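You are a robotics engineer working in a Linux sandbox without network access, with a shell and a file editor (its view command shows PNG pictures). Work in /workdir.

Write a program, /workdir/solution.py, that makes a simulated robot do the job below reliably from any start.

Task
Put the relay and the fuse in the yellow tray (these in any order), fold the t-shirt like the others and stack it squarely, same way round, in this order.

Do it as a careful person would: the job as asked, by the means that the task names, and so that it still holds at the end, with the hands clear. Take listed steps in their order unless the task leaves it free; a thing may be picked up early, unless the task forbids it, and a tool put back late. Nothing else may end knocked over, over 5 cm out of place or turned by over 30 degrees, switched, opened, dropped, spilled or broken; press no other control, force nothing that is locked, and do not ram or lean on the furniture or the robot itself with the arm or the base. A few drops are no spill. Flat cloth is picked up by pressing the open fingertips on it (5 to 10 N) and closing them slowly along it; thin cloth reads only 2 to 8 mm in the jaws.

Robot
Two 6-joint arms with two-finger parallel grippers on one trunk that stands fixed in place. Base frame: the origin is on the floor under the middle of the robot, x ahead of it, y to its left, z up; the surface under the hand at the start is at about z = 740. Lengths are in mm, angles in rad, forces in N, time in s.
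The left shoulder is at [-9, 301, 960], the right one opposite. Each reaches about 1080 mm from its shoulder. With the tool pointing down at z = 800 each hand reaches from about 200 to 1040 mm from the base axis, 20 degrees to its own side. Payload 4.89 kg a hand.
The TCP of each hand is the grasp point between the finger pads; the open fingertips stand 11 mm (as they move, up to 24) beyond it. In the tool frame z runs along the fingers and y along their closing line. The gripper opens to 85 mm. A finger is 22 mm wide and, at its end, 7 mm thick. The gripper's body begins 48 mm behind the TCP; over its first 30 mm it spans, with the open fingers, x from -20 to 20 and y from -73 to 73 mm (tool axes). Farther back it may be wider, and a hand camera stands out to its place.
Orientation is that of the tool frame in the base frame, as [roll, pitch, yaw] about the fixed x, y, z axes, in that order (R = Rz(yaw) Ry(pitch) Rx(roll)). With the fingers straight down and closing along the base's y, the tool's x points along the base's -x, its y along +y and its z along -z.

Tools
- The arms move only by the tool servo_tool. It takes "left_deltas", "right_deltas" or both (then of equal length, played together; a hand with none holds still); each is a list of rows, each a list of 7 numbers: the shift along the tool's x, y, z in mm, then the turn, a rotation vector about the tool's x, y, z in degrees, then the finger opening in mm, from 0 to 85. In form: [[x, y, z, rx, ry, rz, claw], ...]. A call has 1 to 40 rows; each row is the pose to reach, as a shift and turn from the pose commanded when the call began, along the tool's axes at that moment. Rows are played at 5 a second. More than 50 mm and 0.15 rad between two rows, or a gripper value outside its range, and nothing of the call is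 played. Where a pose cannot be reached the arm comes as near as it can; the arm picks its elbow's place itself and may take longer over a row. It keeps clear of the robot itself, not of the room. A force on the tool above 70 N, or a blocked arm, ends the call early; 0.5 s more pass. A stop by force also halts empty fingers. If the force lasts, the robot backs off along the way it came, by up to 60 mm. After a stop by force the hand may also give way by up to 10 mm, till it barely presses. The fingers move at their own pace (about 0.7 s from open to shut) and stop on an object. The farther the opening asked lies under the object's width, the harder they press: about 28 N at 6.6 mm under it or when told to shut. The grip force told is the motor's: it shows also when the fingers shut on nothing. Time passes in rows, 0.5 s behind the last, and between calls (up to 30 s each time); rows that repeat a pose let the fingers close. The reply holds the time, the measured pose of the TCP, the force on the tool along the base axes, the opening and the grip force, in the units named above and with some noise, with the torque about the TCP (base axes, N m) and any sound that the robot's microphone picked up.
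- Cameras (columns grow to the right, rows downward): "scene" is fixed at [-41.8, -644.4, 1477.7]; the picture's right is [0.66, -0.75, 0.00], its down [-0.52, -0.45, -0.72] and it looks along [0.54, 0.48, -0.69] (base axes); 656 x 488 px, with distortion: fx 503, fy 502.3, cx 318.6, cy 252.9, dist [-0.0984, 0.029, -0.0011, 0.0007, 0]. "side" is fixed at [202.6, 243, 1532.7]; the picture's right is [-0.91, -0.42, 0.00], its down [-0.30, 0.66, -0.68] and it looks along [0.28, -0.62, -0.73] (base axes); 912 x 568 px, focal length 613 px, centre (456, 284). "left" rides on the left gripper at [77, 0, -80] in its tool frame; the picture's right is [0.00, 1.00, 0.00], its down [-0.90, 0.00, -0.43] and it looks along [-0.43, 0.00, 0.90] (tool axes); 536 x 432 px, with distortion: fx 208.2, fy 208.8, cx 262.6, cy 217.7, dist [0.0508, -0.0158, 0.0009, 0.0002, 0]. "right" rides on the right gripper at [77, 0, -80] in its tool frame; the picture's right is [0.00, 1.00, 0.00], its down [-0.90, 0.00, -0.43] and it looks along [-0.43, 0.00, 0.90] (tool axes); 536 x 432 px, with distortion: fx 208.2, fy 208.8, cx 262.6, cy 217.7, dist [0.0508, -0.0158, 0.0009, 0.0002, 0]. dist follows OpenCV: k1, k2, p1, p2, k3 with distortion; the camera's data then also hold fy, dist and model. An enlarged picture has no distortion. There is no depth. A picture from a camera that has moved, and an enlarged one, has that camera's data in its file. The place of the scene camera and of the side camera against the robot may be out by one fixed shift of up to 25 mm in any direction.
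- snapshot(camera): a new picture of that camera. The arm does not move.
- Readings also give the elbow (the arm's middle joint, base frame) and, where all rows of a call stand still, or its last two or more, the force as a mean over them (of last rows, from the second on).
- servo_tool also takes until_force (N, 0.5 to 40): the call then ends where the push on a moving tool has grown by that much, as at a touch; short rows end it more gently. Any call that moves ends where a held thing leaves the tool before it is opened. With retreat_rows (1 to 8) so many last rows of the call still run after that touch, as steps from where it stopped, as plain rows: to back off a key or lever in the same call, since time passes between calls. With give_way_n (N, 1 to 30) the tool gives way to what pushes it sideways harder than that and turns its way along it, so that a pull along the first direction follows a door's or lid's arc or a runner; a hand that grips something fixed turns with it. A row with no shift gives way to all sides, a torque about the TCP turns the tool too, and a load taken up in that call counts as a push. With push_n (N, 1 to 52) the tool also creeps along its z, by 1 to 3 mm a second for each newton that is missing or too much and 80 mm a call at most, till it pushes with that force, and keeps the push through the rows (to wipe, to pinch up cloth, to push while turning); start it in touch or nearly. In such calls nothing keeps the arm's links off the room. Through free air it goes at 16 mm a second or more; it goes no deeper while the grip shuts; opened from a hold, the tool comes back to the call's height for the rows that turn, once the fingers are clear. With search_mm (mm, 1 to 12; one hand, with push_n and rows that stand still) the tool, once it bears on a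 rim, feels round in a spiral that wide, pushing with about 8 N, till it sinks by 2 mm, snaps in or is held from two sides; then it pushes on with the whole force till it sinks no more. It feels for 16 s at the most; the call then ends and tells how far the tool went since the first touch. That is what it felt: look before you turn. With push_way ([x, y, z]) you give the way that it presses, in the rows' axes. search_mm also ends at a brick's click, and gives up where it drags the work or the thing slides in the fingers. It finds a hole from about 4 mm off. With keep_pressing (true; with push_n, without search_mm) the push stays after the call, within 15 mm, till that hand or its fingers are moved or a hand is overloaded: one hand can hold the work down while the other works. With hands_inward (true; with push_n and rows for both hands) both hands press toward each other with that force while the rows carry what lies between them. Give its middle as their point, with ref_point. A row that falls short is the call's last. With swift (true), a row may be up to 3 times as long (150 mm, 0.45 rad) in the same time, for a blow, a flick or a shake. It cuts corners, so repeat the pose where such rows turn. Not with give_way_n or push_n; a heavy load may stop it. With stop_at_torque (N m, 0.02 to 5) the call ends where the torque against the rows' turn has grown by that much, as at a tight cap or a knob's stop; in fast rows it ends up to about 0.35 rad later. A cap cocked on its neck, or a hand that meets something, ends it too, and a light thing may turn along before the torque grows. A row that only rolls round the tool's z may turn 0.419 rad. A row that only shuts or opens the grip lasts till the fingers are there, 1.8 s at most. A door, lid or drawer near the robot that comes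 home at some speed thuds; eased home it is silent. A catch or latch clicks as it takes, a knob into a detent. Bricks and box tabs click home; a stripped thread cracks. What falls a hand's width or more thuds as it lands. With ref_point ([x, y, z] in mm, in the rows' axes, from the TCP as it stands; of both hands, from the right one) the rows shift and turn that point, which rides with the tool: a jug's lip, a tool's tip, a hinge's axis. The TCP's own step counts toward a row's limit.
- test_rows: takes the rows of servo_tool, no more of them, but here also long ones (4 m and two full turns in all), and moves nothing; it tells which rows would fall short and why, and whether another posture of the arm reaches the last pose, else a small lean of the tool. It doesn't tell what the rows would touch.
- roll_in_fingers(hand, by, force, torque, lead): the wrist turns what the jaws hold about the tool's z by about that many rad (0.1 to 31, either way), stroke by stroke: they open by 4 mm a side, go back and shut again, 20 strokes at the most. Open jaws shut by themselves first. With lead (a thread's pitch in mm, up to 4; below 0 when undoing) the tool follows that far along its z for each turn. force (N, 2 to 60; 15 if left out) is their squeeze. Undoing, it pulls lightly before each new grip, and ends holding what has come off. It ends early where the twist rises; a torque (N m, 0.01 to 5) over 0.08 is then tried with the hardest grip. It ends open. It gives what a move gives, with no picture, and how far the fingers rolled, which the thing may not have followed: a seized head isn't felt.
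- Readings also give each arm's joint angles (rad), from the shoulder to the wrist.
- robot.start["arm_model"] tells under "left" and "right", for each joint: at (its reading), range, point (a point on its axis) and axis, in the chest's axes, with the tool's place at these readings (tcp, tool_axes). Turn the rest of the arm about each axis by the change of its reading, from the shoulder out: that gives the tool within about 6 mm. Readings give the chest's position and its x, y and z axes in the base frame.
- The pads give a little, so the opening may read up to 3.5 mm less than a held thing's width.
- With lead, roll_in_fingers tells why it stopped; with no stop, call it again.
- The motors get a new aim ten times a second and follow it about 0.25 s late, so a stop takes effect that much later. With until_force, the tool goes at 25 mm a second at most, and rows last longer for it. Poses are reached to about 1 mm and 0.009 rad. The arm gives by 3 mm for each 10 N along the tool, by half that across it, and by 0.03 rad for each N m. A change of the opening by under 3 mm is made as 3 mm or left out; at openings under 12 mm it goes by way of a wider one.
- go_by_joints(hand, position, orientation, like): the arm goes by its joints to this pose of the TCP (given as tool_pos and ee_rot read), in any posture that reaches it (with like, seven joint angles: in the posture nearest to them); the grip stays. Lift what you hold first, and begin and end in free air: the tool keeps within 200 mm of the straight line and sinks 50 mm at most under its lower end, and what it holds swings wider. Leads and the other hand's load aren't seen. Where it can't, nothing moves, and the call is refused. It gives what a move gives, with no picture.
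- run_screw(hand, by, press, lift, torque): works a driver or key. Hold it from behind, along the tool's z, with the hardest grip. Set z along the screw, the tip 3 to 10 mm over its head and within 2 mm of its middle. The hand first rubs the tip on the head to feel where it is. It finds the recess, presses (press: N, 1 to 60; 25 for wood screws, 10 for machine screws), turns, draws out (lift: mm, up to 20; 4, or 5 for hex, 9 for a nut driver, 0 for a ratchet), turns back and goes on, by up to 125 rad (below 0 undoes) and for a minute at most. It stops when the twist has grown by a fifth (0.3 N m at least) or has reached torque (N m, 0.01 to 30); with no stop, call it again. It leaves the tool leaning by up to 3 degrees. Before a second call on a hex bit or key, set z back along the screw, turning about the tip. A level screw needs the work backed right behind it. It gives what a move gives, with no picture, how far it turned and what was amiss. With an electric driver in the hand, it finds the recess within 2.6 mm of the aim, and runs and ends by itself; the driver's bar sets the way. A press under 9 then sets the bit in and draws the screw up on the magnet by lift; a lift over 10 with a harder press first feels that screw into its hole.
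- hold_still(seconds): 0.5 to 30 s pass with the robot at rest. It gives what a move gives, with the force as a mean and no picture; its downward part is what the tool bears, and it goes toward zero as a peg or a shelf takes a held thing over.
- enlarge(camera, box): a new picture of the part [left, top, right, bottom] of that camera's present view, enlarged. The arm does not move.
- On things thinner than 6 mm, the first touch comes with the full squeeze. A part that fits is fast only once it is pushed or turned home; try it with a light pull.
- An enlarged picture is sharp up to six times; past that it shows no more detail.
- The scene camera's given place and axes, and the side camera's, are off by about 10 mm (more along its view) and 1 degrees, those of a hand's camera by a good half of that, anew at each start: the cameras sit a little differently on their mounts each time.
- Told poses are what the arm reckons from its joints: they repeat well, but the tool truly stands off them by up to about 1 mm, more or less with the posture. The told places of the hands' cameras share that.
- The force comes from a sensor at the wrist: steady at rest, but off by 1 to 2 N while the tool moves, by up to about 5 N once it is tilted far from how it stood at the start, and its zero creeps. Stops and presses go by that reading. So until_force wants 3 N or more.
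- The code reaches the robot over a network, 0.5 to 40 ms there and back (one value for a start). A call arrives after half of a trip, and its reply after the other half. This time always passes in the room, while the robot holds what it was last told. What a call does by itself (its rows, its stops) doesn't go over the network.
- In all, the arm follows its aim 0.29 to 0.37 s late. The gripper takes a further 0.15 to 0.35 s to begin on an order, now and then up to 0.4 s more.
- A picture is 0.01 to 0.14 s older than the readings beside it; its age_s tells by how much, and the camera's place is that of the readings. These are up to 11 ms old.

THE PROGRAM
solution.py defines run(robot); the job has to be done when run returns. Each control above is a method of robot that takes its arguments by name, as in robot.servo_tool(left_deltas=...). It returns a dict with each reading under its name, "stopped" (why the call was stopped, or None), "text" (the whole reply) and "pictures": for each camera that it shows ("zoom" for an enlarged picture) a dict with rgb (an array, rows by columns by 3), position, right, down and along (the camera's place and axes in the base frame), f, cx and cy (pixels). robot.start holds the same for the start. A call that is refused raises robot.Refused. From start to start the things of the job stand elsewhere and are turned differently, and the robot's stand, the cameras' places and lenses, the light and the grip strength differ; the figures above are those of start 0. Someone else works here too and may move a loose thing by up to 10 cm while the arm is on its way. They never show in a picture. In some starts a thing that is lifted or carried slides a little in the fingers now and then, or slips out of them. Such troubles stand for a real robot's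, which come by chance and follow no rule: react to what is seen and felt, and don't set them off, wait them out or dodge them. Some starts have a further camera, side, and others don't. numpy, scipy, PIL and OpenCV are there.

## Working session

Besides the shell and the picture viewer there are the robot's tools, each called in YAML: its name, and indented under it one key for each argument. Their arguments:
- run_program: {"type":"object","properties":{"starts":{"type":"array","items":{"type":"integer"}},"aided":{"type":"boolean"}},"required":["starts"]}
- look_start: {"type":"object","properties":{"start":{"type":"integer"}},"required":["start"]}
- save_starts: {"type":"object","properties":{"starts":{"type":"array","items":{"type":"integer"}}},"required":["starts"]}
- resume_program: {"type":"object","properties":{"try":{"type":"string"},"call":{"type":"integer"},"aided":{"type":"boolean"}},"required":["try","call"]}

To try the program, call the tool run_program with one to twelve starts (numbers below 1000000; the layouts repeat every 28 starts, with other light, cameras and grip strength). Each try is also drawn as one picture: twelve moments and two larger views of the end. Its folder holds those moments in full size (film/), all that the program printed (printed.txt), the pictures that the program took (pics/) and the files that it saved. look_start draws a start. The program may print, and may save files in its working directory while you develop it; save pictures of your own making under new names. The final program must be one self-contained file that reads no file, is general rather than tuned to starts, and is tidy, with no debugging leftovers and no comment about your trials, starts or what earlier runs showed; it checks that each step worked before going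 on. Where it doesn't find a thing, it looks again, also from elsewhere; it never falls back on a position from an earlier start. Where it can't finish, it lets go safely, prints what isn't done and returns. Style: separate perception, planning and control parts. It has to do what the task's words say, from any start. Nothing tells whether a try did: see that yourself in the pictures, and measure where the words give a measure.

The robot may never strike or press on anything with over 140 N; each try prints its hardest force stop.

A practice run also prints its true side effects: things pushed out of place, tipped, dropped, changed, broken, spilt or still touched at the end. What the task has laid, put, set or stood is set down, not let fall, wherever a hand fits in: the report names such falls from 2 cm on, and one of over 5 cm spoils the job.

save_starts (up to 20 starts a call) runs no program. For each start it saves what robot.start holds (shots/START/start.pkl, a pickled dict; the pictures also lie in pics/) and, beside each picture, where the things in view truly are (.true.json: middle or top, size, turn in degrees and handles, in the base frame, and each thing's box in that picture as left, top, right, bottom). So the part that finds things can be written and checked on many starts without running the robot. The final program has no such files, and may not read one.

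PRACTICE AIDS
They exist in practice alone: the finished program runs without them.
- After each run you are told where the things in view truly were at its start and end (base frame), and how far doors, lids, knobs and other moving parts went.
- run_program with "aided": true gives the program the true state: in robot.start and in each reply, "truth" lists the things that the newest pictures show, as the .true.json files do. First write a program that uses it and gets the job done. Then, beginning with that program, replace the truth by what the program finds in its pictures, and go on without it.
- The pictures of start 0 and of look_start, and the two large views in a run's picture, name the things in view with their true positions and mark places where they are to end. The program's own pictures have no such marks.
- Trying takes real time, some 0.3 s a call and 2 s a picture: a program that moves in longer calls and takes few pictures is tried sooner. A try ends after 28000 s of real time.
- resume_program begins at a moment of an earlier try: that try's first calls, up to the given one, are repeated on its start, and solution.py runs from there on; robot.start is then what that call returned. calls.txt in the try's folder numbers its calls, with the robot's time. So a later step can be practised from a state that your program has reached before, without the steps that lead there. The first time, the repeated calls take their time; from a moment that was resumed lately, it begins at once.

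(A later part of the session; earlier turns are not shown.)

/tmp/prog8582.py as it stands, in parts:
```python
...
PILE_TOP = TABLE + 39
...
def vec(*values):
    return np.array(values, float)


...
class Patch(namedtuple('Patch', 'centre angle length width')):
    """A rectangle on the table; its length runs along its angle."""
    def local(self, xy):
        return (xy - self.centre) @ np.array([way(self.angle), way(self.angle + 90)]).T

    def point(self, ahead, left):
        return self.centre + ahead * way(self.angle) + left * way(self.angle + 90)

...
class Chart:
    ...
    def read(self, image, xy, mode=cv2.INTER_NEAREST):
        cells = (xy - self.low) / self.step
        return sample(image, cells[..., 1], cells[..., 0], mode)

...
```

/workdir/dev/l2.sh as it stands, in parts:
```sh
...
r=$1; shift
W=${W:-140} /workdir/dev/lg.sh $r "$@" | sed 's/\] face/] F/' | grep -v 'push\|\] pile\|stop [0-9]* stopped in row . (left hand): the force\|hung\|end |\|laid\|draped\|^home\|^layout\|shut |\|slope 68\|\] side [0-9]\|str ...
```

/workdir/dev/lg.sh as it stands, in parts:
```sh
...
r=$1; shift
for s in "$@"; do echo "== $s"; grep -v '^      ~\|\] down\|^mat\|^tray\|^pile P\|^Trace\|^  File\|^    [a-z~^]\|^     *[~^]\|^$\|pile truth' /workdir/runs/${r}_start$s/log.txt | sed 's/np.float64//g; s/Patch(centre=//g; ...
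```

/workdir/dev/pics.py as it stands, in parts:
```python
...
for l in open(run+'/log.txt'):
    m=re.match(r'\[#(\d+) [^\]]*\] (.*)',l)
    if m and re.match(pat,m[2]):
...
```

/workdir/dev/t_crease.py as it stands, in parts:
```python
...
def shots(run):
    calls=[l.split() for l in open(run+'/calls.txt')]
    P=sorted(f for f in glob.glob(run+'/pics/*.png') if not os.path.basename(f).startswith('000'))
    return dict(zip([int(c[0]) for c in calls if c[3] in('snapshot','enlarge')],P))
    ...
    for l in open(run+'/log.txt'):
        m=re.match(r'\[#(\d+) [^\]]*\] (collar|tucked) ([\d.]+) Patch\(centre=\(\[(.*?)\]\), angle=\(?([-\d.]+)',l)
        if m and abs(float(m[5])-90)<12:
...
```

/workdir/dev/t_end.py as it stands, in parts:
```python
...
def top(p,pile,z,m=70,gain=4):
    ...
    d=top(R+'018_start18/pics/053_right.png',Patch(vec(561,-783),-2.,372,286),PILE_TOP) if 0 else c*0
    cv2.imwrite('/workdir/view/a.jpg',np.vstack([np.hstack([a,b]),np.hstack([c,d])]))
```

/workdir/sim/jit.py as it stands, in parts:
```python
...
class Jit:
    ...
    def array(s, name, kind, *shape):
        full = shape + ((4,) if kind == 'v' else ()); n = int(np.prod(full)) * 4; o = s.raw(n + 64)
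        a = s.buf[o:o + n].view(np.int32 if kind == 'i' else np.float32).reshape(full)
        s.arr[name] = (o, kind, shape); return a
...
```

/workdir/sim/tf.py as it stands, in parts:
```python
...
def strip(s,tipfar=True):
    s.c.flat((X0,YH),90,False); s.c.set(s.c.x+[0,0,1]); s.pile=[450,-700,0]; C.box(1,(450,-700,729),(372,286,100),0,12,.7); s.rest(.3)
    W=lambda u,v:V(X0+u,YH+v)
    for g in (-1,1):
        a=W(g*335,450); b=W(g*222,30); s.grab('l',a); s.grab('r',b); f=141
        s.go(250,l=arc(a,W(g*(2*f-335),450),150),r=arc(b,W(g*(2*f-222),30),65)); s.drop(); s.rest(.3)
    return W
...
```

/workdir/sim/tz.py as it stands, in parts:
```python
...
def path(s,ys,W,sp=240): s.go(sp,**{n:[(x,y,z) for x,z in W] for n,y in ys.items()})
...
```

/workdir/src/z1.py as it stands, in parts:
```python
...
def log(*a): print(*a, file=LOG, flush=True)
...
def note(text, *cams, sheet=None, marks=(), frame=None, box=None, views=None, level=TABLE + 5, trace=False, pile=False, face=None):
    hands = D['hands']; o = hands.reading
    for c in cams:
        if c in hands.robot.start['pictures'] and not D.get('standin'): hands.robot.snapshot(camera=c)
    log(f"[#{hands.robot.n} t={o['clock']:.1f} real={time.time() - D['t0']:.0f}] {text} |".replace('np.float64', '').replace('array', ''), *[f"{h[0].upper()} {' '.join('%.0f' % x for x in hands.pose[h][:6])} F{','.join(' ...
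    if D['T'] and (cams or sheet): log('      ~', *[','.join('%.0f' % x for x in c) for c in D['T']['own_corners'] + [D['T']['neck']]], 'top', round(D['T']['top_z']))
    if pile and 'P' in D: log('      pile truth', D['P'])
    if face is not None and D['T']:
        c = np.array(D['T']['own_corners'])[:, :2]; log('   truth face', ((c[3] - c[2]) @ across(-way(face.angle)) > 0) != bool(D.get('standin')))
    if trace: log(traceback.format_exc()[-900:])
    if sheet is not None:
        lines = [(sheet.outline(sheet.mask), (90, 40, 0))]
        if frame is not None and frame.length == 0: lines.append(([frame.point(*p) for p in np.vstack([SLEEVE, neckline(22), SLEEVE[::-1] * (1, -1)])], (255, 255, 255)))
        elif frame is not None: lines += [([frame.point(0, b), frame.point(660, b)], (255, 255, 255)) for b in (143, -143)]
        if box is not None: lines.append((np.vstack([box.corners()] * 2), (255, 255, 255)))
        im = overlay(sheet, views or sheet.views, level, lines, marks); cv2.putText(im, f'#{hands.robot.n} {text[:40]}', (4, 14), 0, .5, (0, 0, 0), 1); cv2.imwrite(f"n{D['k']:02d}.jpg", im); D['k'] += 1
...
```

```bash
cd /workdir && cat > dev/ends.py <<'E'
import sys,re,glob,os
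sys.path.insert(0,'/workdir/dev')
from t_end import *
def shots(run):
    calls=[l.split() for l in open(run+'/calls.txt')]
    P=sorted(f for f in glob.glob(run+'/pics/*.png') if not os.path.basename(f).startswith('000'))
    return dict(zip([int(c[0]) for c in calls if c[3] in('snapshot','enlarge')],P))
ims=[]
for s in sys.argv[2:]:
    run='/workdir/runs/%s_start%s'%(sys.argv[1],s); S=shots(run); L=open(run+'/log.txt').read().split('\n'); F=None; P=None
    for i,l in enumerate(L):
        m=re.match(r'\[#(\d+) [^\]]*\] (.*)',l)
        if not m: continue
        n,t=int(m[1]),m[2]
        f=re.search(r'Patch\(centre=\(\[(.*?)\]\), angle=\(?([-\d.]+)',t)
        def loc(F):
            if not L[i+1].strip().startswith('~'): return ''
            c=np.array([[float(x) for x in w.split(',')] for w in L[i+1].split()[1:6]]); return ' '.join('%.0f,%.0f'%tuple(p) for p in F.local(c[:,:2]))
        if t.startswith('flat?'): flat=t[:90]
        if t.startswith('pile '): P=Patch(vec(*map(float,f[1].split(','))),float(f[2]),372,286)
        if t.startswith('tucked'): F=Patch(vec(*map(float,f[1].split(','))),float(f[2]),0,0); tk=t[t.index('width=0)')+9:]+loc(F)
        if t.startswith('shut'): sh=t
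        if t.startswith('stacked'):
            if 'pile truth' in L[i+2]: c=eval(L[i+2].split('truth')[1])[0]; P=Patch(vec(*c[0]),c[1],372,286)
            print(s,flat,'\n  ',tk,'\n  ',sh,'\n  ',t[:70],loc(Patch(P.point(186,0),P.angle+180,0,0)))
            z=[p for k,p in S.items() if n-3<=k<=n and 'zoom' in p][-1]; im=top(z,P,PILE_TOP+14,m=60)[:,:406]; im=im.copy(); cv2.putText(im,'%s #%d'%(s,n),(4,16),0,.6,(0,0,0),2); ims.append(im)
while len(ims)%4: ims.append(ims[0]*0)
cv2.imwrite('/workdir/view/a.jpg',np.vstack([np.hstack(ims[i:i+4]) for i in range(0,len(ims),4)]))
E
python3 dev/ends.py 018 18 22; python3 dev/ends.py 019 2 5 15 6 12
```

```text
18 flat? [691.5 685.5 682.5] [ 234.5 -212.   224.  -225.5] | 
   [361.5 361.5 357. ] |77,-243 74,233 177,244 113,-204 21,2 
   shut | L 506 85 769 -89 0 -0 F-1,-0,3 g6.5 R 511 -160 766 -89 0 -0 F-1,0,4 g6.5 
   stacked [-15.8  -7.2   2.    9.6] | 60,-23 74,45 159,-48 150,70 22,1
22 flat? [669.  678.  685.5] [ 185. -233.  215. -221.] | 
   [348.  364.5 388.5] |108,-212 148,190 129,131 183,-217 27,23 
   shut | L 434 119 769 -97 -0 -0 F-1,-0,3 g5.2 R 406 -111 771 -97 -0 -0 F-3,-0,6 g8.0 
   stacked [-16.7   5.8  -0.6  67.7] | 90,-56 96,41 137,193 201,42 23,31
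22 flat? [669.  678.  685.5] [ 185. -233.  215. -221.] | 
   [348.  364.5 388.5] |108,-212 148,190 129,131 183,-217 27,23 
   shut | L 489 -328 813 -69 0 -0 F-1,-2,2 g6.4 R 574 -544 816 -69 0 -0 F-3,-1,3 g3.2 
   stacked [-13.9  10.5  55.7   5.8] | 287,60 338,-16 127,-72 188,56 18,35
2 flat? 1.0 [661.5 655.5 645. ] [177.5 162.5] [-185.  -231.5] crease 0.049 | 
   [370.5 378.  378. ] crease 0.135 |137,-232 117,141 119,165 115,-161 19,-2 
   shut | L 543 84 769 88 0 0 F-2,-1,4 g2.7 R 536 -170 769 88 0 0 F-1,1,4 g3.9 
   stacked [-16.   13.    7.7   5.4] neck 0.027 crease 0.113 0.011 | 100,-4 117,123 153,8 150,69 38,-5
5 flat? 1.0 [670.5 655.5 636. ] [231.5 222.5] [-198.5 -237.5] crease 0.042 | 
   [367.5 378.  381. ] crease 0.134 |167,-227 86,206 170,234 102,-147 12,13 
   shut | L 505 67 766 -93 -0 -0 F-2,-0,8 g4.3 R 493 -184 769 -93 -0 -0 F-1,0,0 g4.3 
   stacked [-7.9 -2.5 19.9  0.5] neck 0.057 crease 0.067 0.005 | 121,45 78,60 123,-33 125,67 7,13
15 flat? 1.0 [670.5 652.5 637.5] [218.  216.5] [-194.  -216.5] crease 0.058 | 
   [387.  357.  376.5] crease 0.046 |109,-184 150,223 163,248 118,-179 13,1 
   shut | L 495 -11 769 -86 0 -0 F-2,-1,2 g5.1 R 512 -281 766 -86 0 -0 F-3,0,9 g5.1 
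   stacked [-9.3  2.7 20.7  7.1] neck 0.050 crease 0.076 0.000 | 69,-58 103,57 146,-50 163,43 12,-1
6 flat? 0.8 [670.5 675.  658.5] [240.5 227. ] [-204.5 -239. ] crease 0.016 | 
   [379.5 376.5 373.5] crease 0.018 |94,-225 89,217 194,305 110,-129 11,7 
   shut | L 484 95 768 -87 0 -0 F-1,-1,4 g6.9 R 496 -168 766 -87 0 -0 F-1,1,4 g5.0 
   stacked [ 1.   7.1 40.7 -3.9] neck 0.049 crease 0.064 0.005 | 253,57 318,-76 144,-40 141,61 0,6
12 flat? 0.5 [652.5 642.  633. ] [207.5 204.5] [-177.5 -177.5] crease 0.079 | 
   [390.  378.  385.5] crease 0.068 |177,-212 168,180 166,210 135,-175 15,-4 
   shut | L 564 138 769 -88 0 -0 F0,-0,2 g3.6 R 572 -136 766 -88 0 -0 F-1,1,3 g4.1 
   stacked [-7.6 -2.5 94.8  0.9] neck 0.050 crease 0.156 0.029 | 383,62 445,-79 145,-53 146,84 11,-8
12 flat? 0.8 [664.5 651.  640.5] [183.5 165.5] [-206. -242.] crease 0.077 | 
   [375.  375.  376.5] crease 0.154 |163,-221 158,130 141,150 118,-269 17,2 
   shut | L 534 135 769 90 0 0 F-1,1,3 g3.6 R 533 -124 766 90 0 0 F-1,0,3 g3.6 
   stacked [-12.3  -1.6  84.5  -1. ] neck 0.052 crease 0.139 0.013 | 322,96 396,-29 166,-51 144,58 13,-2
```

View /workdir/view/a.jpg

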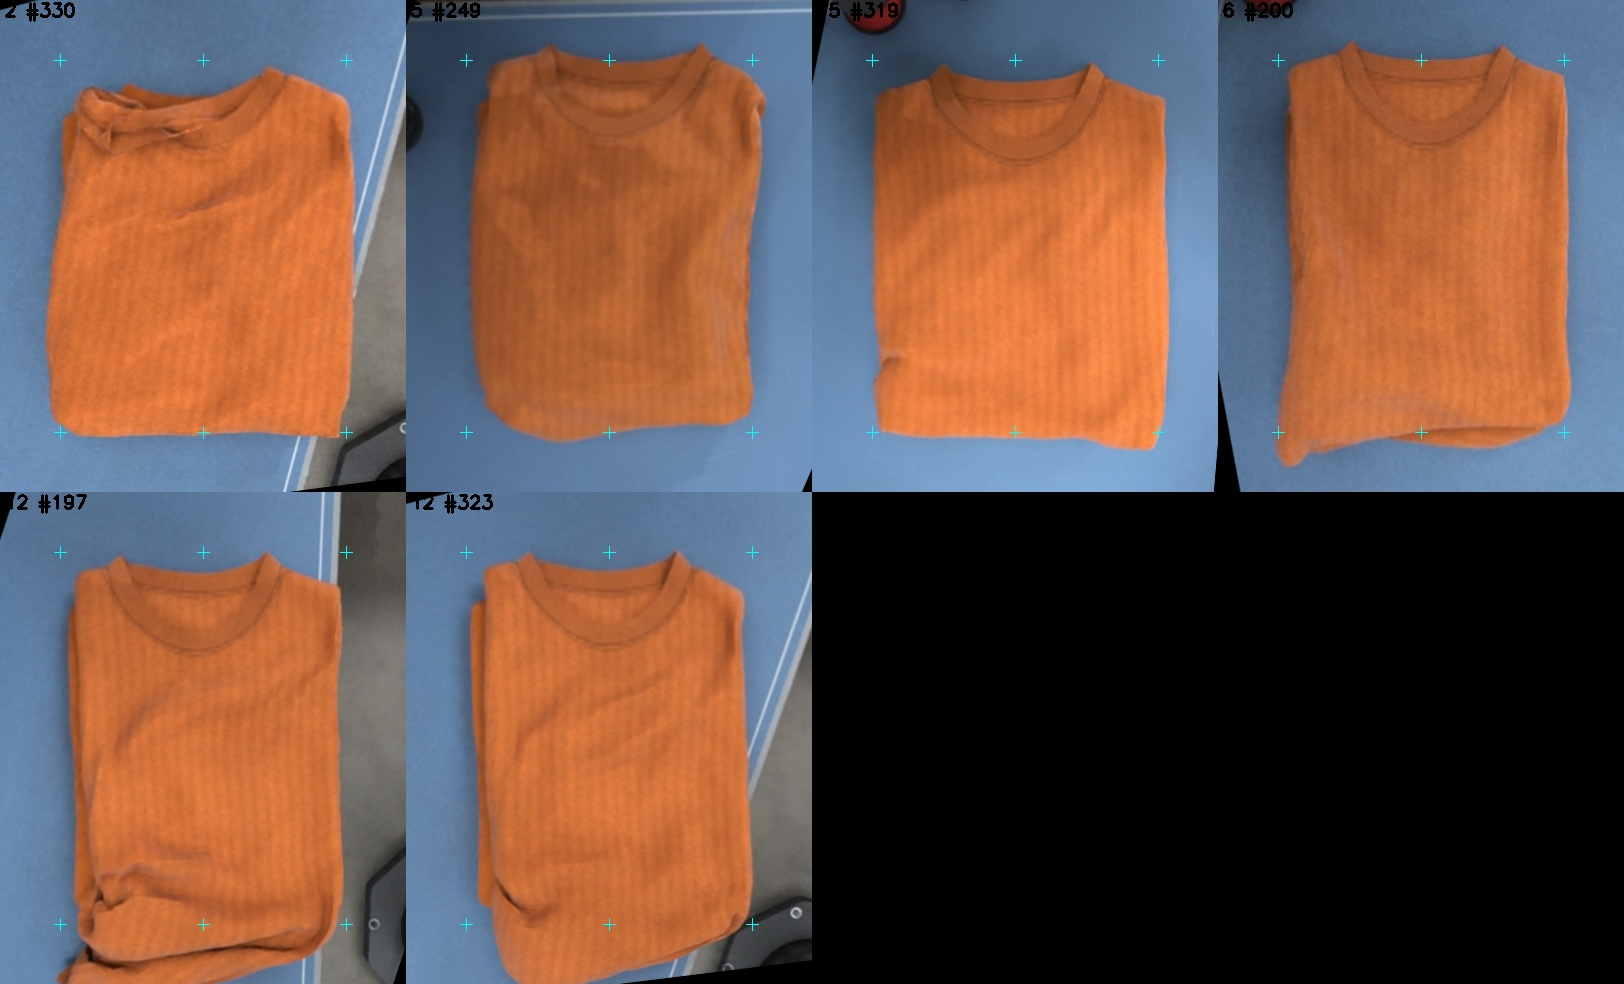

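```bash
cd /workdir && wc -l src/*.py && cat mk.sh && cat src/g_shirt.py
```

```text
    56 src/a_head.py
   129 src/b2_cloth.py
   276 src/b_see.py
   166 src/c_kin.py
   201 src/d2_plan.py
   135 src/d_plan.py
   111 src/e_ctl.py
   284 src/f_job.py
   413 src/g_shirt.py
   179 src/x5.py
   201 src/x6.py
    34 src/y1.py
     2 src/z0.py
   112 src/z1.py
    35 src/z2.py
     1 src/z_lanes.py
  2335 total
#!/bin/bash
cd /workdir/src; cat a_head.py b_see.py b2_cloth.py c_kin.py d_plan.py d2_plan.py e_ctl.py f_job.py g_shirt.py z0.py z_lanes.py z1.py > ../solution.py


class Handling:
    """The moves that cloth takes: pinching, hanging, laying, carrying and letting go."""

    def __init__(self, bench):
        self.bench, self.hands, self.arms = bench, bench.hands, bench.arms

    @property
    def lane(self):
        return Lane(self.arms, self.bench.near - 15, self.hands.wall, self.bench.tray, self.bench.pile)

    def holds(self, hand):
        return self.hands.pose[hand][GAP] < 5 and self.hands.gap(hand) > 1.0

    def to(self, hand, xy, z, yaw=None, lean=(0.0, 0.0)):
        now = self.hands.pose[hand]
        return pose(xy, z, now[YAW] if yaw is None else yaw, now[GAP], lean)

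    def press(self, spots, thickness):
        """Sets open fingertips on cloth of about that thickness, with some 7 N."""
        hands, rise = self.hands, max(0.0, thickness - 4)
        self.bench.travel({h: [shifted(p, rise + 105), shifted(p, rise + 32)] for h, p in spots.items()}, 880)
        zero = {h: hands.force(h)[2] for h in spots}
        hands.run({h: [shifted(p, rise + dz) for dz in (15, 3, 0)] for h, p in spots.items()})
        for _ in range(8):
            load = {h: hands.force(h)[2] - zero[h] for h in spots}
            steps = {h: -5.0 if f < 1.5 else 0.3 * (f - 8) for h, f in load.items()
                     if f > 18 or (f < 4.2 and hands.pose[h][2] > spots[h][2] - 3.5)}
            if not steps:
                return
            hands.run({h: [shifted(hands.pose[h], max(dz, spots[h][2] - 4 - hands.pose[h][2]))] for h, dz in steps.items()})

    def shut(self, towards, slowly=False):
        """Closes fingers along the cloth; the finger on the given side of each hand stays where it is."""
        rows = {}
        for hand, toward in towards.items():
            p = self.hands.pose[hand]
            axis = way(p[YAW] + 90)
            drift = axis * np.sign(axis @ toward + 1e-6) * p[GAP] / 2 * (not slowly)
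            rows[hand] = [shifted(p, fingertip(p[GAP] * (1 - k)) - fingertip(p[GAP]), p[GAP] * (1 - k), p[:2] + k * drift)
                          for k in np.linspace(0, 1, 5 if slowly else 7)[1:]]
            rows[hand] += [shifted(rows[hand][-1], 0.2 * k) for k in (1, 2, 3)]
        self.hands.run(rows)

    def pinch(self, spots, towards, thickness=4.0):
        """Pinches cloth up from the table; a hand that comes up empty tries once more, farther in."""
        if any(p is None for p in spots.values()):
            raise Trouble('the cloth is out of reach')
        self.press(spots, thickness)
        self.shut(towards, V.get('slow', False))
        empty = [h for h in spots if not self.holds(h)]
        if empty:
            self.hands.move({h: [shifted(self.hands.pose[h], 35), shifted(spots[h], 40)] for h in empty}, speed=200)
            self.press({h: shifted(spots[h], xy=spots[h][:2] + 10 * unit(towards[h])) for h in empty}, thickness)
            self.shut({h: towards[h] for h in empty}, slowly=True)
        if not all(self.holds(h) for h in spots):
            raise Trouble('the fingers caught no cloth')

    def pinch_pair(self, held, inward, thickness=4.0):
        """Pinches two spots at once; the cloth between them and inward of them stays as it lies. Returns the hands' poses."""
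        if held is None:
            raise Trouble('the cloth is out of reach')
        self.pinch(held, {h: 0.6 * unit(held[OTHER[h]][:2] - p[:2]) + inward for h, p in held.items()}, thickness)
        return {h: self.hands.pose[h].copy() for h in held}

    def lay(self, held, up, down, speed):
        """Takes the line between the hands up a course, lets the cloth come to rest, lays it down and lets go."""
        hands, legs = self.hands, carried(self.arms, held, up + down, self.hands.wall)
        if hands.room(legs) < -12:
            raise Trouble('the arms have no room to lay the shirt down')
        hands.move({h: w[:len(up)] for h, w in legs.items()}, speed=420)
        hands.wait(0.5)
        note('hung2', 'scene', 'side')
        if not all(self.holds(h) for h in HANDS):
            raise Trouble('the shirt slipped from the fingers')
        hands.move({h: w[len(up):] for h, w in legs.items()}, speed=speed)
        note('laid', 'scene')
        self.let_go(HANDS, 28)

    def let_go(self, which, gap=40.0):
        """Opens the fingers and draws them back."""
        rows = {}
        for hand in which:
            p = self.hands.pose[hand]
            back = -tip_offset(p[LEAN])[:2] / TIP
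            away = [shifted(p, dz, gap, p[:2] + back * min(dz, 45)) for dz in (15, 45, 85)]
            rows[hand] = [shifted(p, 0.2 * k, gap) for k in (1, 2, 3)] + list(self.arms[hand].leaned(np.array(away)))
        self.hands.run(rows)

    def lay_end(self, hand, low):
        """Hangs the shirt from a hand and draws its lowest end out on the mat, toward the other hand."""
        other, (tip, end) = OTHER[hand], self.lane.trail(hand)
        now, course = self.hands.pose, unit(end - tip)
        watch = camera_pose(self.arms[other], vec(max(420, tip[0] - 50), tip[1] - SIDE[hand] * 350), 1230, 75.0 * SIDE[hand], 20)
        legs = {hand: [self.to(hand, now[hand][:2], max(1000, now[hand][2])), self.to(hand, tip, HANG)],
                other: [shifted(now[other], max(0, 950 - now[other][2]), 85), watch]}
        together = self.hands.room(legs) > 10
        self.hands.move(*[legs] if together else [{other: legs[other]}, {hand: legs[hand]}], speed=600)
        note('hung', 'side')
        self.hands.move(({hand: [self.to(hand, tip + 40 * course, low + 290), self.to(hand, end, low, lean=-25 * course)]}, 350))
        return course

    def take_end(self, hand, course):
        """Pinches the end that trails on the mat from the other hand."""
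        hands, holder = self.hands, OTHER[hand]
        for _ in range(3):
            if not self.holds(holder):
                raise Trouble('the shirt slipped from the fingers')
            plumb = hands.pose[holder][:2]
            sheet = Sheet([hands.look(hand)], self.bench.mat, self.bench.pile)
            out = sheet.points - plumb
            spot, inward = sheet.tip(np.where(out @ course < 0, norm(out, axis=1), 0))
            note('end', 'scene', sheet=sheet, marks=[spot])
            grasp = self.lane.pinch(hand, spot, angle_of(inward) + 90, 50)
            if norm(spot - plumb) > 170 and grasp is not None and hands.room({hand: [shifted(grasp, 100), grasp]}) > -5:
                return self.pinch({hand: grasp}, {hand: inward})
            hands.move({holder: [shifted(hands.pose[holder], -65, xy=plumb + 70 * course)]}, speed=250)
        raise Trouble('no end of the shirt lies free')

    def hand_over(self, giver):
        """One hand lifts its end of the shirt while the other lowers its own and lets go."""
        now = self.hands.pose
        middle = (now['left'][:2] + now['right'][:2]) / 2
        self.hands.move({h: [self.to(h, middle + (0, SIDE[h] * 150), 870 if h == giver else 1230)] for h in HANDS}, speed=450)
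        self.hands.run({giver: [shifted(now[giver], 2.5 * k, 85) for k in range(1, 5)]})

    def drape(self, ys, start, end, length, speed=380.0):
        """Lays what hangs from both hands down toward the robot and lets go; what is too long goes into a pleat."""
        course, slack = [(start - 18, length - 12)], length - (start - end)
        if slack > 50:
            course += [(end + 45, slack + 45), (end + 45 + slack / 2, slack / 2 + 50), (end + 30, 48)]
        else:
            course += [((start + end) / 2, 0.5 * length + 12), (end + 55, 60)]
        self.hands.move({h: [self.to(h, (x, y), TABLE + 24 + z) for x, z in course[:-1]]
                         + [self.to(h, (x, y), self.lane.floor(vec(end, y)) + 24 + z) for x, z in (course[-1], (end, 11))]
                         for h, y in ys.items()}, speed=speed)
        note('draped', 'scene')
        self.let_go(HANDS)

    def spread(self):
        """Stretches the shirt between the hands and lays it down."""
        hands, lane = self.hands, self.lane
        y = lane.middle(385, 360)
        ends = {h: y + SIDE[h] * 325 for h in HANDS}
        start = min(lane.near + 600, lane.reach({h: y + SIDE[h] * 270 for h in HANDS}, 1255, 75)[1])
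        shoulders = lane.reach({h: y + SIDE[h] * 150 for h in HANDS}, 765, 26)[1]
        end = max(lane.reach(ends, 780, 28)[0], min(lane.near + 70, start - 490, shoulders - 420))
        yaws = {h: np.clip(hands.pose[h][YAW], *sorted((-95 * SIDE[h], 10 * SIDE[h]))) for h in HANDS}
        hands.move({h: [self.to(h, (start, y + SIDE[h] * 270), 1255, yaws[h])] for h in HANDS}, speed=500)
        hands.play({h: np.linspace(hands.pose[h], shifted(hands.pose[h], xy=(start, ends[h])), 14)[1:] for h in HANDS}, until_force=4)
        if not all(self.holds(h) for h in HANDS):
            raise Trouble('the shirt slipped from the fingers')
        note('stretched', 'side')
        self.drape({h: hands.pose[h][1] for h in HANDS}, start, end, 440)

    def set_down(self):
        """Lays whatever the hands hold on the mat and opens them."""
        hands, lane = self.hands, self.lane
        holders = sorted((h for h in HANDS if self.holds(h)), key=lambda h: -hands.pose[h][2])
        keeper = holders[0] if holders and hands.pose[holders[0]][2] > TABLE + 110 else None
        free = [h for h in HANDS if h != keeper and hands.pose[h][GAP] < 30]
        if free:
            with suppress(Trouble):
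                hands.grip(free, 50)
        if keeper:
            spot = vec(lane.near + 230, lane.middle(230, 250))
            with suppress(Trouble):
                self.bench.travel({keeper: [self.to(keeper, spot, max(1100, hands.pose[keeper][2]))]})
            with suppress(Trouble):
                hands.move({keeper: [self.to(keeper, spot + (0, SIDE[keeper] * 60), TABLE + 70)]}, speed=350)
            with suppress(Trouble):
                hands.grip([keeper], 50)


class Shirt(Handling):
    """Unfolds the shirt, folds it like those on the pile and stacks it."""
    HEAP, FOLD, TIME = 95000.0, 371.0, 1100.0

    def __init__(self, bench, pile):
        super().__init__(bench)
        self.pile, self.views, self.shakes, self.on_pile = pile, [], 0, False
        self.tips = itertools.cycle((-40, 0, 40, -90))

    def time_left(self):
        return self.TIME - self.hands.reading['clock']

    def look(self):
        lane = self.lane
        self.bench.travel({h: [lookout(self.arms[h], vec(lane.near + 360, (lane.left + lane.right) / 2 + SIDE[h] * 170), 620)]
                           for h in HANDS}, 880)
        self.views = [self.hands.look(h) for h in HANDS]
        return Sheet(self.views, self.bench.mat, self.bench.pile)

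    def room_beside(self, sheet):
        """How much room each spot of the table has to the things on it, the shirt among them."""
        bench, cloth = self.bench, ndimage.distance_transform_edt(~sheet.mask).astype('f4') * sheet.step
        return lambda xy: np.minimum(bench.floor(xy), np.where(bench.mat.outside(xy) < 20, sheet.read(cloth, xy), 99))

    def take_heap(self, sheet):
        """Takes a heap by its top, or by a tip if it is low. Returns the hand that holds it."""
        hands = self.hands
        top = Sheet(self.views, self.bench.mat, self.bench.pile, TABLE + 70).points.mean(0)
        hand = 'left' if norm(top - self.arms['left'].base[:2]) < 1035 and top[1] > -0.9 * top[0] else 'right'
        for z in (TABLE + 100, TABLE + 62):
            p = pose(top, z, self.arms[hand].heading(top), 60)
            self.bench.travel({hand: [shifted(p, 110)]}, 880, [({hand: [p]}, 200)])
            hands.grip([hand], 0)
            if self.holds(hand):
                return hand
        return self.take_tip(sheet, norm(sheet.points - sheet.points.mean(0), axis=1))

    def take_tip(self, sheet, measure):
        """Pinches the tip at which a measure is greatest, with the right hand if it can. Returns the hand."""
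        bench, points = self.bench, sheet.points
        free = (bench.pile.outside(points) > 70) & (bench.tray.outside(points) > 25) & (bench.floor(points) > 30) \
            & (points[:, 0] > bench.near + 5)
        scores = {h: np.where(free & (abs(norm(points - self.arms[h].base[:2], axis=1) - 665) < 375),
                              measure + 70 * (h == 'right'), -np.inf) for h in HANDS}
        for hand in sorted(HANDS, key=lambda h: -scores[h].max()):
            spot, inward = sheet.tip(scores[hand])
            grasp = self.lane.pinch(hand, spot, angle_of(inward) + 90, 50)
            if grasp is not None and scores[hand].max() > -np.inf:
                note('tip', sheet=sheet, marks=[spot])
                self.pinch({hand: grasp}, {hand: inward})
                return hand
        raise Trouble('no tip of the shirt is in reach')

    def shake_out(self, holder, passes):
        """Takes the lowest point of the hanging shirt so many times, then spreads it between the last two."""
        self.shakes += 1
        for left in range(passes, 0, -1):
            course = self.lay_end(holder, 1180 if left == 1 else 1100)
            self.take_end(OTHER[holder], course)
            if left > 1:
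                self.hand_over(holder)
                holder = OTHER[holder]
        self.spread()

    def shake_anew(self, sheet, frame):
        """Spreads the shirt from a sleeve's tip, or from some tip if the collar's frame is not known."""
        if frame is None:
            measure = sheet.points @ way(next(self.tips))
        else:
            down, out = frame.local(sheet.points).T
            measure = np.where(down < 330, abs(out) - 0.6 * abs(down - 150), -999)
        self.shake_out(self.take_tip(sheet, measure), 1)

    def chest_view(self, frame):
        hand = min(HANDS, key=lambda h: norm(self.hands.pose[h][:2] - frame.centre))
        box = Patch(frame.point(175, 0), frame.angle, 430, 330).corners()
        return self.hands.look_closely(hand, self.views[HANDS.index(hand)], box, TABLE + 5)

    def lay_flat(self, sheet, frame, face_up):
        """Hangs the shirt by its far side and lays it down on its back. Tells whether that could be tried."""
        lane, local = self.lane, frame.local(sheet.points)
        corner, _ = sheet.tip(np.where(local[:, 0] > 440, local @ (1, -0.7), -np.inf), 50)
        points = [frame.point(80, -190), corner]
        shoulder = sheet.edge(frame.point(80, -190), way(frame.angle + 90))
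        if norm(shoulder - points[0]) > 1:
            points[0] = shoulder + 15 * way(frame.angle + 90)
        note('side %.0f' % norm(points[1] - points[0]), sheet=sheet, marks=points, frame=frame)
        if not 470 < norm(points[1] - points[0]) < 640 or norm(shoulder - frame.point(80, -190)) > 70:
            return False
        for slope in V.get('slopes', (68, 50, 0)):
            plan = partial(lane.side_course, sense=1 if face_up else -1, slope=slope, room=self.bench.floor)
            _, room, held = lane.hold(points, frame.angle + 90, 44, TABLE, plan)
            note('slope %s room %.0f' % (slope, room))
            if room > (0 if slope else -12):
                held = self.pinch_pair(held, way(frame.angle + 90))
                self.lay(held, *plan(*bar_of(held)), 360)
                return True
        return False

    def lies_flat(self, sheet, frame, view, slack):
        """Whether the shirt lies smooth and along the lane, at full length and width; the slack is 0 to 1."""
        try:
            long = lengths(sheet, frame, (150, 0, -120))
            near, far = np.array([widths(sheet, frame, a) for a in (370, 560)]).T
        except Trouble:
            return False
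        shown = min(HALF_WIDTH, frame.centre[0] - self.bench.near)
        note('flat? %.1f %s %s %s crease %.3f' % (slack, long, near, far, creased(view, frame, TABLE + 5, 0.035)))
        return abs(frame.angle - 90) < 20 and abs(long - LENGTH).max() < 45 + 30 * slack \
            and abs(near - shown).max() < 40 + 20 * slack and -275 < far.min() and far.max() < 42 * slack - 175 \
            and creased(view, frame, TABLE + 5, 0.035) < 0.075 + 0.04 * slack

    def unfold(self, sheet, again):
        """Spreads the shirt on its back, its collar to the right. Returns its picture and its collar's frame."""
        laid, turned = 0, False
        while self.time_left() > 100:
            fit, frame = find_collar(sheet)
            note('collar %.2f %.0f %s' % (fit, sheet.area, frame), sheet=sheet, frame=frame)
            known, smoothed = fit > 0.48 and sheet.area > self.HEAP, False
            if known and frame.angle > 0:
                view = self.chest_view(frame)
                face_up = turned or neckline_strength(view, frame, TABLE + 4) > 0.028
                note('face %s %.4f' % (face_up, neckline_strength(view, frame, TABLE + 4)), face=frame)
                slack = np.clip(0.6 * (laid > 1) + 0.25 * (self.shakes - 1), 0, 1)
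                if face_up and not turned and not again and self.lies_flat(sheet, frame, view, slack):
                    return sheet, refit_collar(sheet, frame)[1]
                smoothed = laid < 2 and self.lay_flat(sheet, frame, face_up)
                laid, turned = laid + (1 if face_up else 0.5), not face_up
            if not smoothed:
                laid, turned = 0, False
                if sheet.area < self.HEAP:
                    self.shake_out(self.take_heap(sheet), 2)
                else:
                    self.shake_anew(sheet, frame if known else None)
            sheet, again = self.look(), False
        raise Trouble('the shirt does not come open')

    def sight_tucked(self, guess):
        """The tucked shirt from above, its collar's frame and its lengths at the near side, the middle and the far side."""
        box = Patch(guess.point(180, 20), guess.angle, 460, 600)
        view, _ = self.bench.overlook(box.corners(), TABLE + 8)
        sheet = Sheet([view], self.bench.mat, self.bench.pile, TABLE + 8)
        fit, frame = max((refit_collar(sheet, f) for f in (guess, find_collar(sheet)[1])
                          if abs(wrap(f.angle - guess.angle)) < 25), key=lambda f: f[0])
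        long = lengths(sheet, frame, (138, 0, -120))
        note('tucked %.2f %s %s crease %.3f' % (fit, frame, long, creased(view, frame, TABLE + 8, 0.035)), sheet=sheet, frame=frame)
        if abs(long - PACKET[0]).max() > V.get('tolerance', 26):
            raise Trouble('the hem is not tucked under squarely')
        return sheet, frame, long

    def tuck_hem(self, sheet, frame):
        """Folds the lower part of the flat shirt under the upper one. Returns where the collar should then be."""
        lane = self.lane
        near, far = widths(sheet, frame, self.FOLD) + (-22, 20)
        near = min(near, frame.point(self.FOLD, 0)[0] - self.bench.near - 22)
        options = []
        for inset, short in ((0, 0), (35, 0), (35, 60), (70, 0), (70, 60)):
            points = [frame.point(self.FOLD, near), frame.point(self.FOLD, far + inset)]
            plan = partial(lane.tuck_course, short=short)
            score, room, held = lane.hold(points, frame.angle, 44, TABLE, plan)
            options.append((score - inset / 2 - short / 3, room, held, plan))
            if score > 20:
                break
        _, room, held, plan = max(options, key=lambda o: o[0])
        note('tuck %.0f %s %s' % (room, plan.keywords, held), sheet=sheet, frame=frame, marks=[p[:2] for p in (held or {}).values()])
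        if room < -12:
            raise Trouble('the arms have no room to tuck the hem under')
        held = self.pinch_pair(held, -way(frame.angle))
        start, length = bar_of(held)
        up, down = plan(start, length)
        self.lay(held, up, down, 260)
        a, b = frame.local(start.middle)
        return Patch(down[-1].middle + (b, -a), 90.0, 0, 0)

    def stack(self, frame, long):
        """Hangs the tucked shirt from its near side fold and lays it on the pile."""
        lane, side = self.lane, V.get('line', 140)
        points = [frame.point(V.get('shoulder', 92), side), frame.point(long[0] - 24, side)]

        def plan(start, _):
            return lane.stack_course(start, np.mean(long) / 2 - frame.local(start.middle)[0])

        _, room, held = lane.hold(points, frame.angle + 90, V.get('gap', 44), TABLE, plan)
        note('stack %.0f %s' % (room, held))
        if room < -12:
            raise Trouble('the arms have no room to lay the shirt on the pile')
        held = self.pinch_pair(held, -way(frame.angle + 90), 8)
        self.on_pile, self.pile.level = True, PILE_TOP + 10
        self.lay(held, *plan(*bar_of(held)), V.get('speed', 240))

    def inspect(self):
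        """Checks that the shirt covers the pile, smooth and with its collar on top, and that nothing sticks out."""
        pile, level = self.bench.pile, PILE_TOP + 14
        view, hand = self.bench.overlook(pile._replace(length=450, width=370).corners(), level, ['right'])
        close = self.hands.look_closely(hand, view, pile._replace(length=470, width=390).corners(), level)
        sheet = Sheet([view], self.bench.mat._replace(length=1100, width=1500), None, level - 4)
        frame = Patch(pile.point(PACKET[0] / 2 - 6, 0), pile.angle + 180, 0, 0)
        note('stacked %s neck %.3f crease %.3f %.3f' % (overhangs(sheet, pile), neckline_strength(close, frame, level), creased(close, frame, level, 0.035), creased(close, frame, level, 0.11)), 'scene', 'side', sheet=sheet, box=pile, level=PILE_TOP + 10, pile=True)
        if overhangs(sheet, pile).max() > 23:
            raise Trouble('cloth sticks out of the stack')
        if neckline_strength(close, frame, level) < 0.02 or creased(close, frame, level, 0.11) > 0.025:
            raise Trouble('the shirt does not lie smooth with its collar on top')

    def take_back(self):
        """Lifts the shirt off the pile and lays it on the mat."""
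        pile = self.bench.pile
        try:
            sheet = self.look()
            hand = self.take_tip(sheet, pile.outside(sheet.points))
        except Trouble:
            hand = 'right'
            self.pinch({hand: self.lane.pinch(hand, pile.point(70, -60), pile.angle + 90, 60, PILE_TOP)}, {hand: way(pile.angle + 90)}, 16)
        self.hands.move({hand: [self.to(hand, self.hands.pose[hand][:2], 1300)]}, speed=350)
        self.on_pile, self.pile.level = False, PILE_TOP
        self.set_down()

    def attempt(self, again):
        if self.on_pile:
            self.take_back()
        sheet = self.look()
        if self.pile.clear_lane(self.lane.left - 770, self.room_beside(sheet)):
            sheet = self.look()
        sheet, frame, _ = self.sight_tucked(self.tuck_hem(*self.unfold(sheet, again)))
        self.pile.slide(self.lane.stack_strain, self.room_beside(sheet))
        self.stack(*self.sight_tucked(frame)[1:])
        self.inspect()

    def fold_and_stack(self):
        for count in range(V.get('attempts', 12)):
            try:
                return self.attempt(again=count > 0)
            except Trouble as trouble:
                print('The shirt needs another try: %s.' % trouble)
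                note('TROUBLE %s' % trouble, 'scene', trace=True)
                self.set_down()
            if self.time_left() < (280 if self.on_pile else 130):
                break
        raise Trouble('the shirt is not folded and stacked neatly')
```

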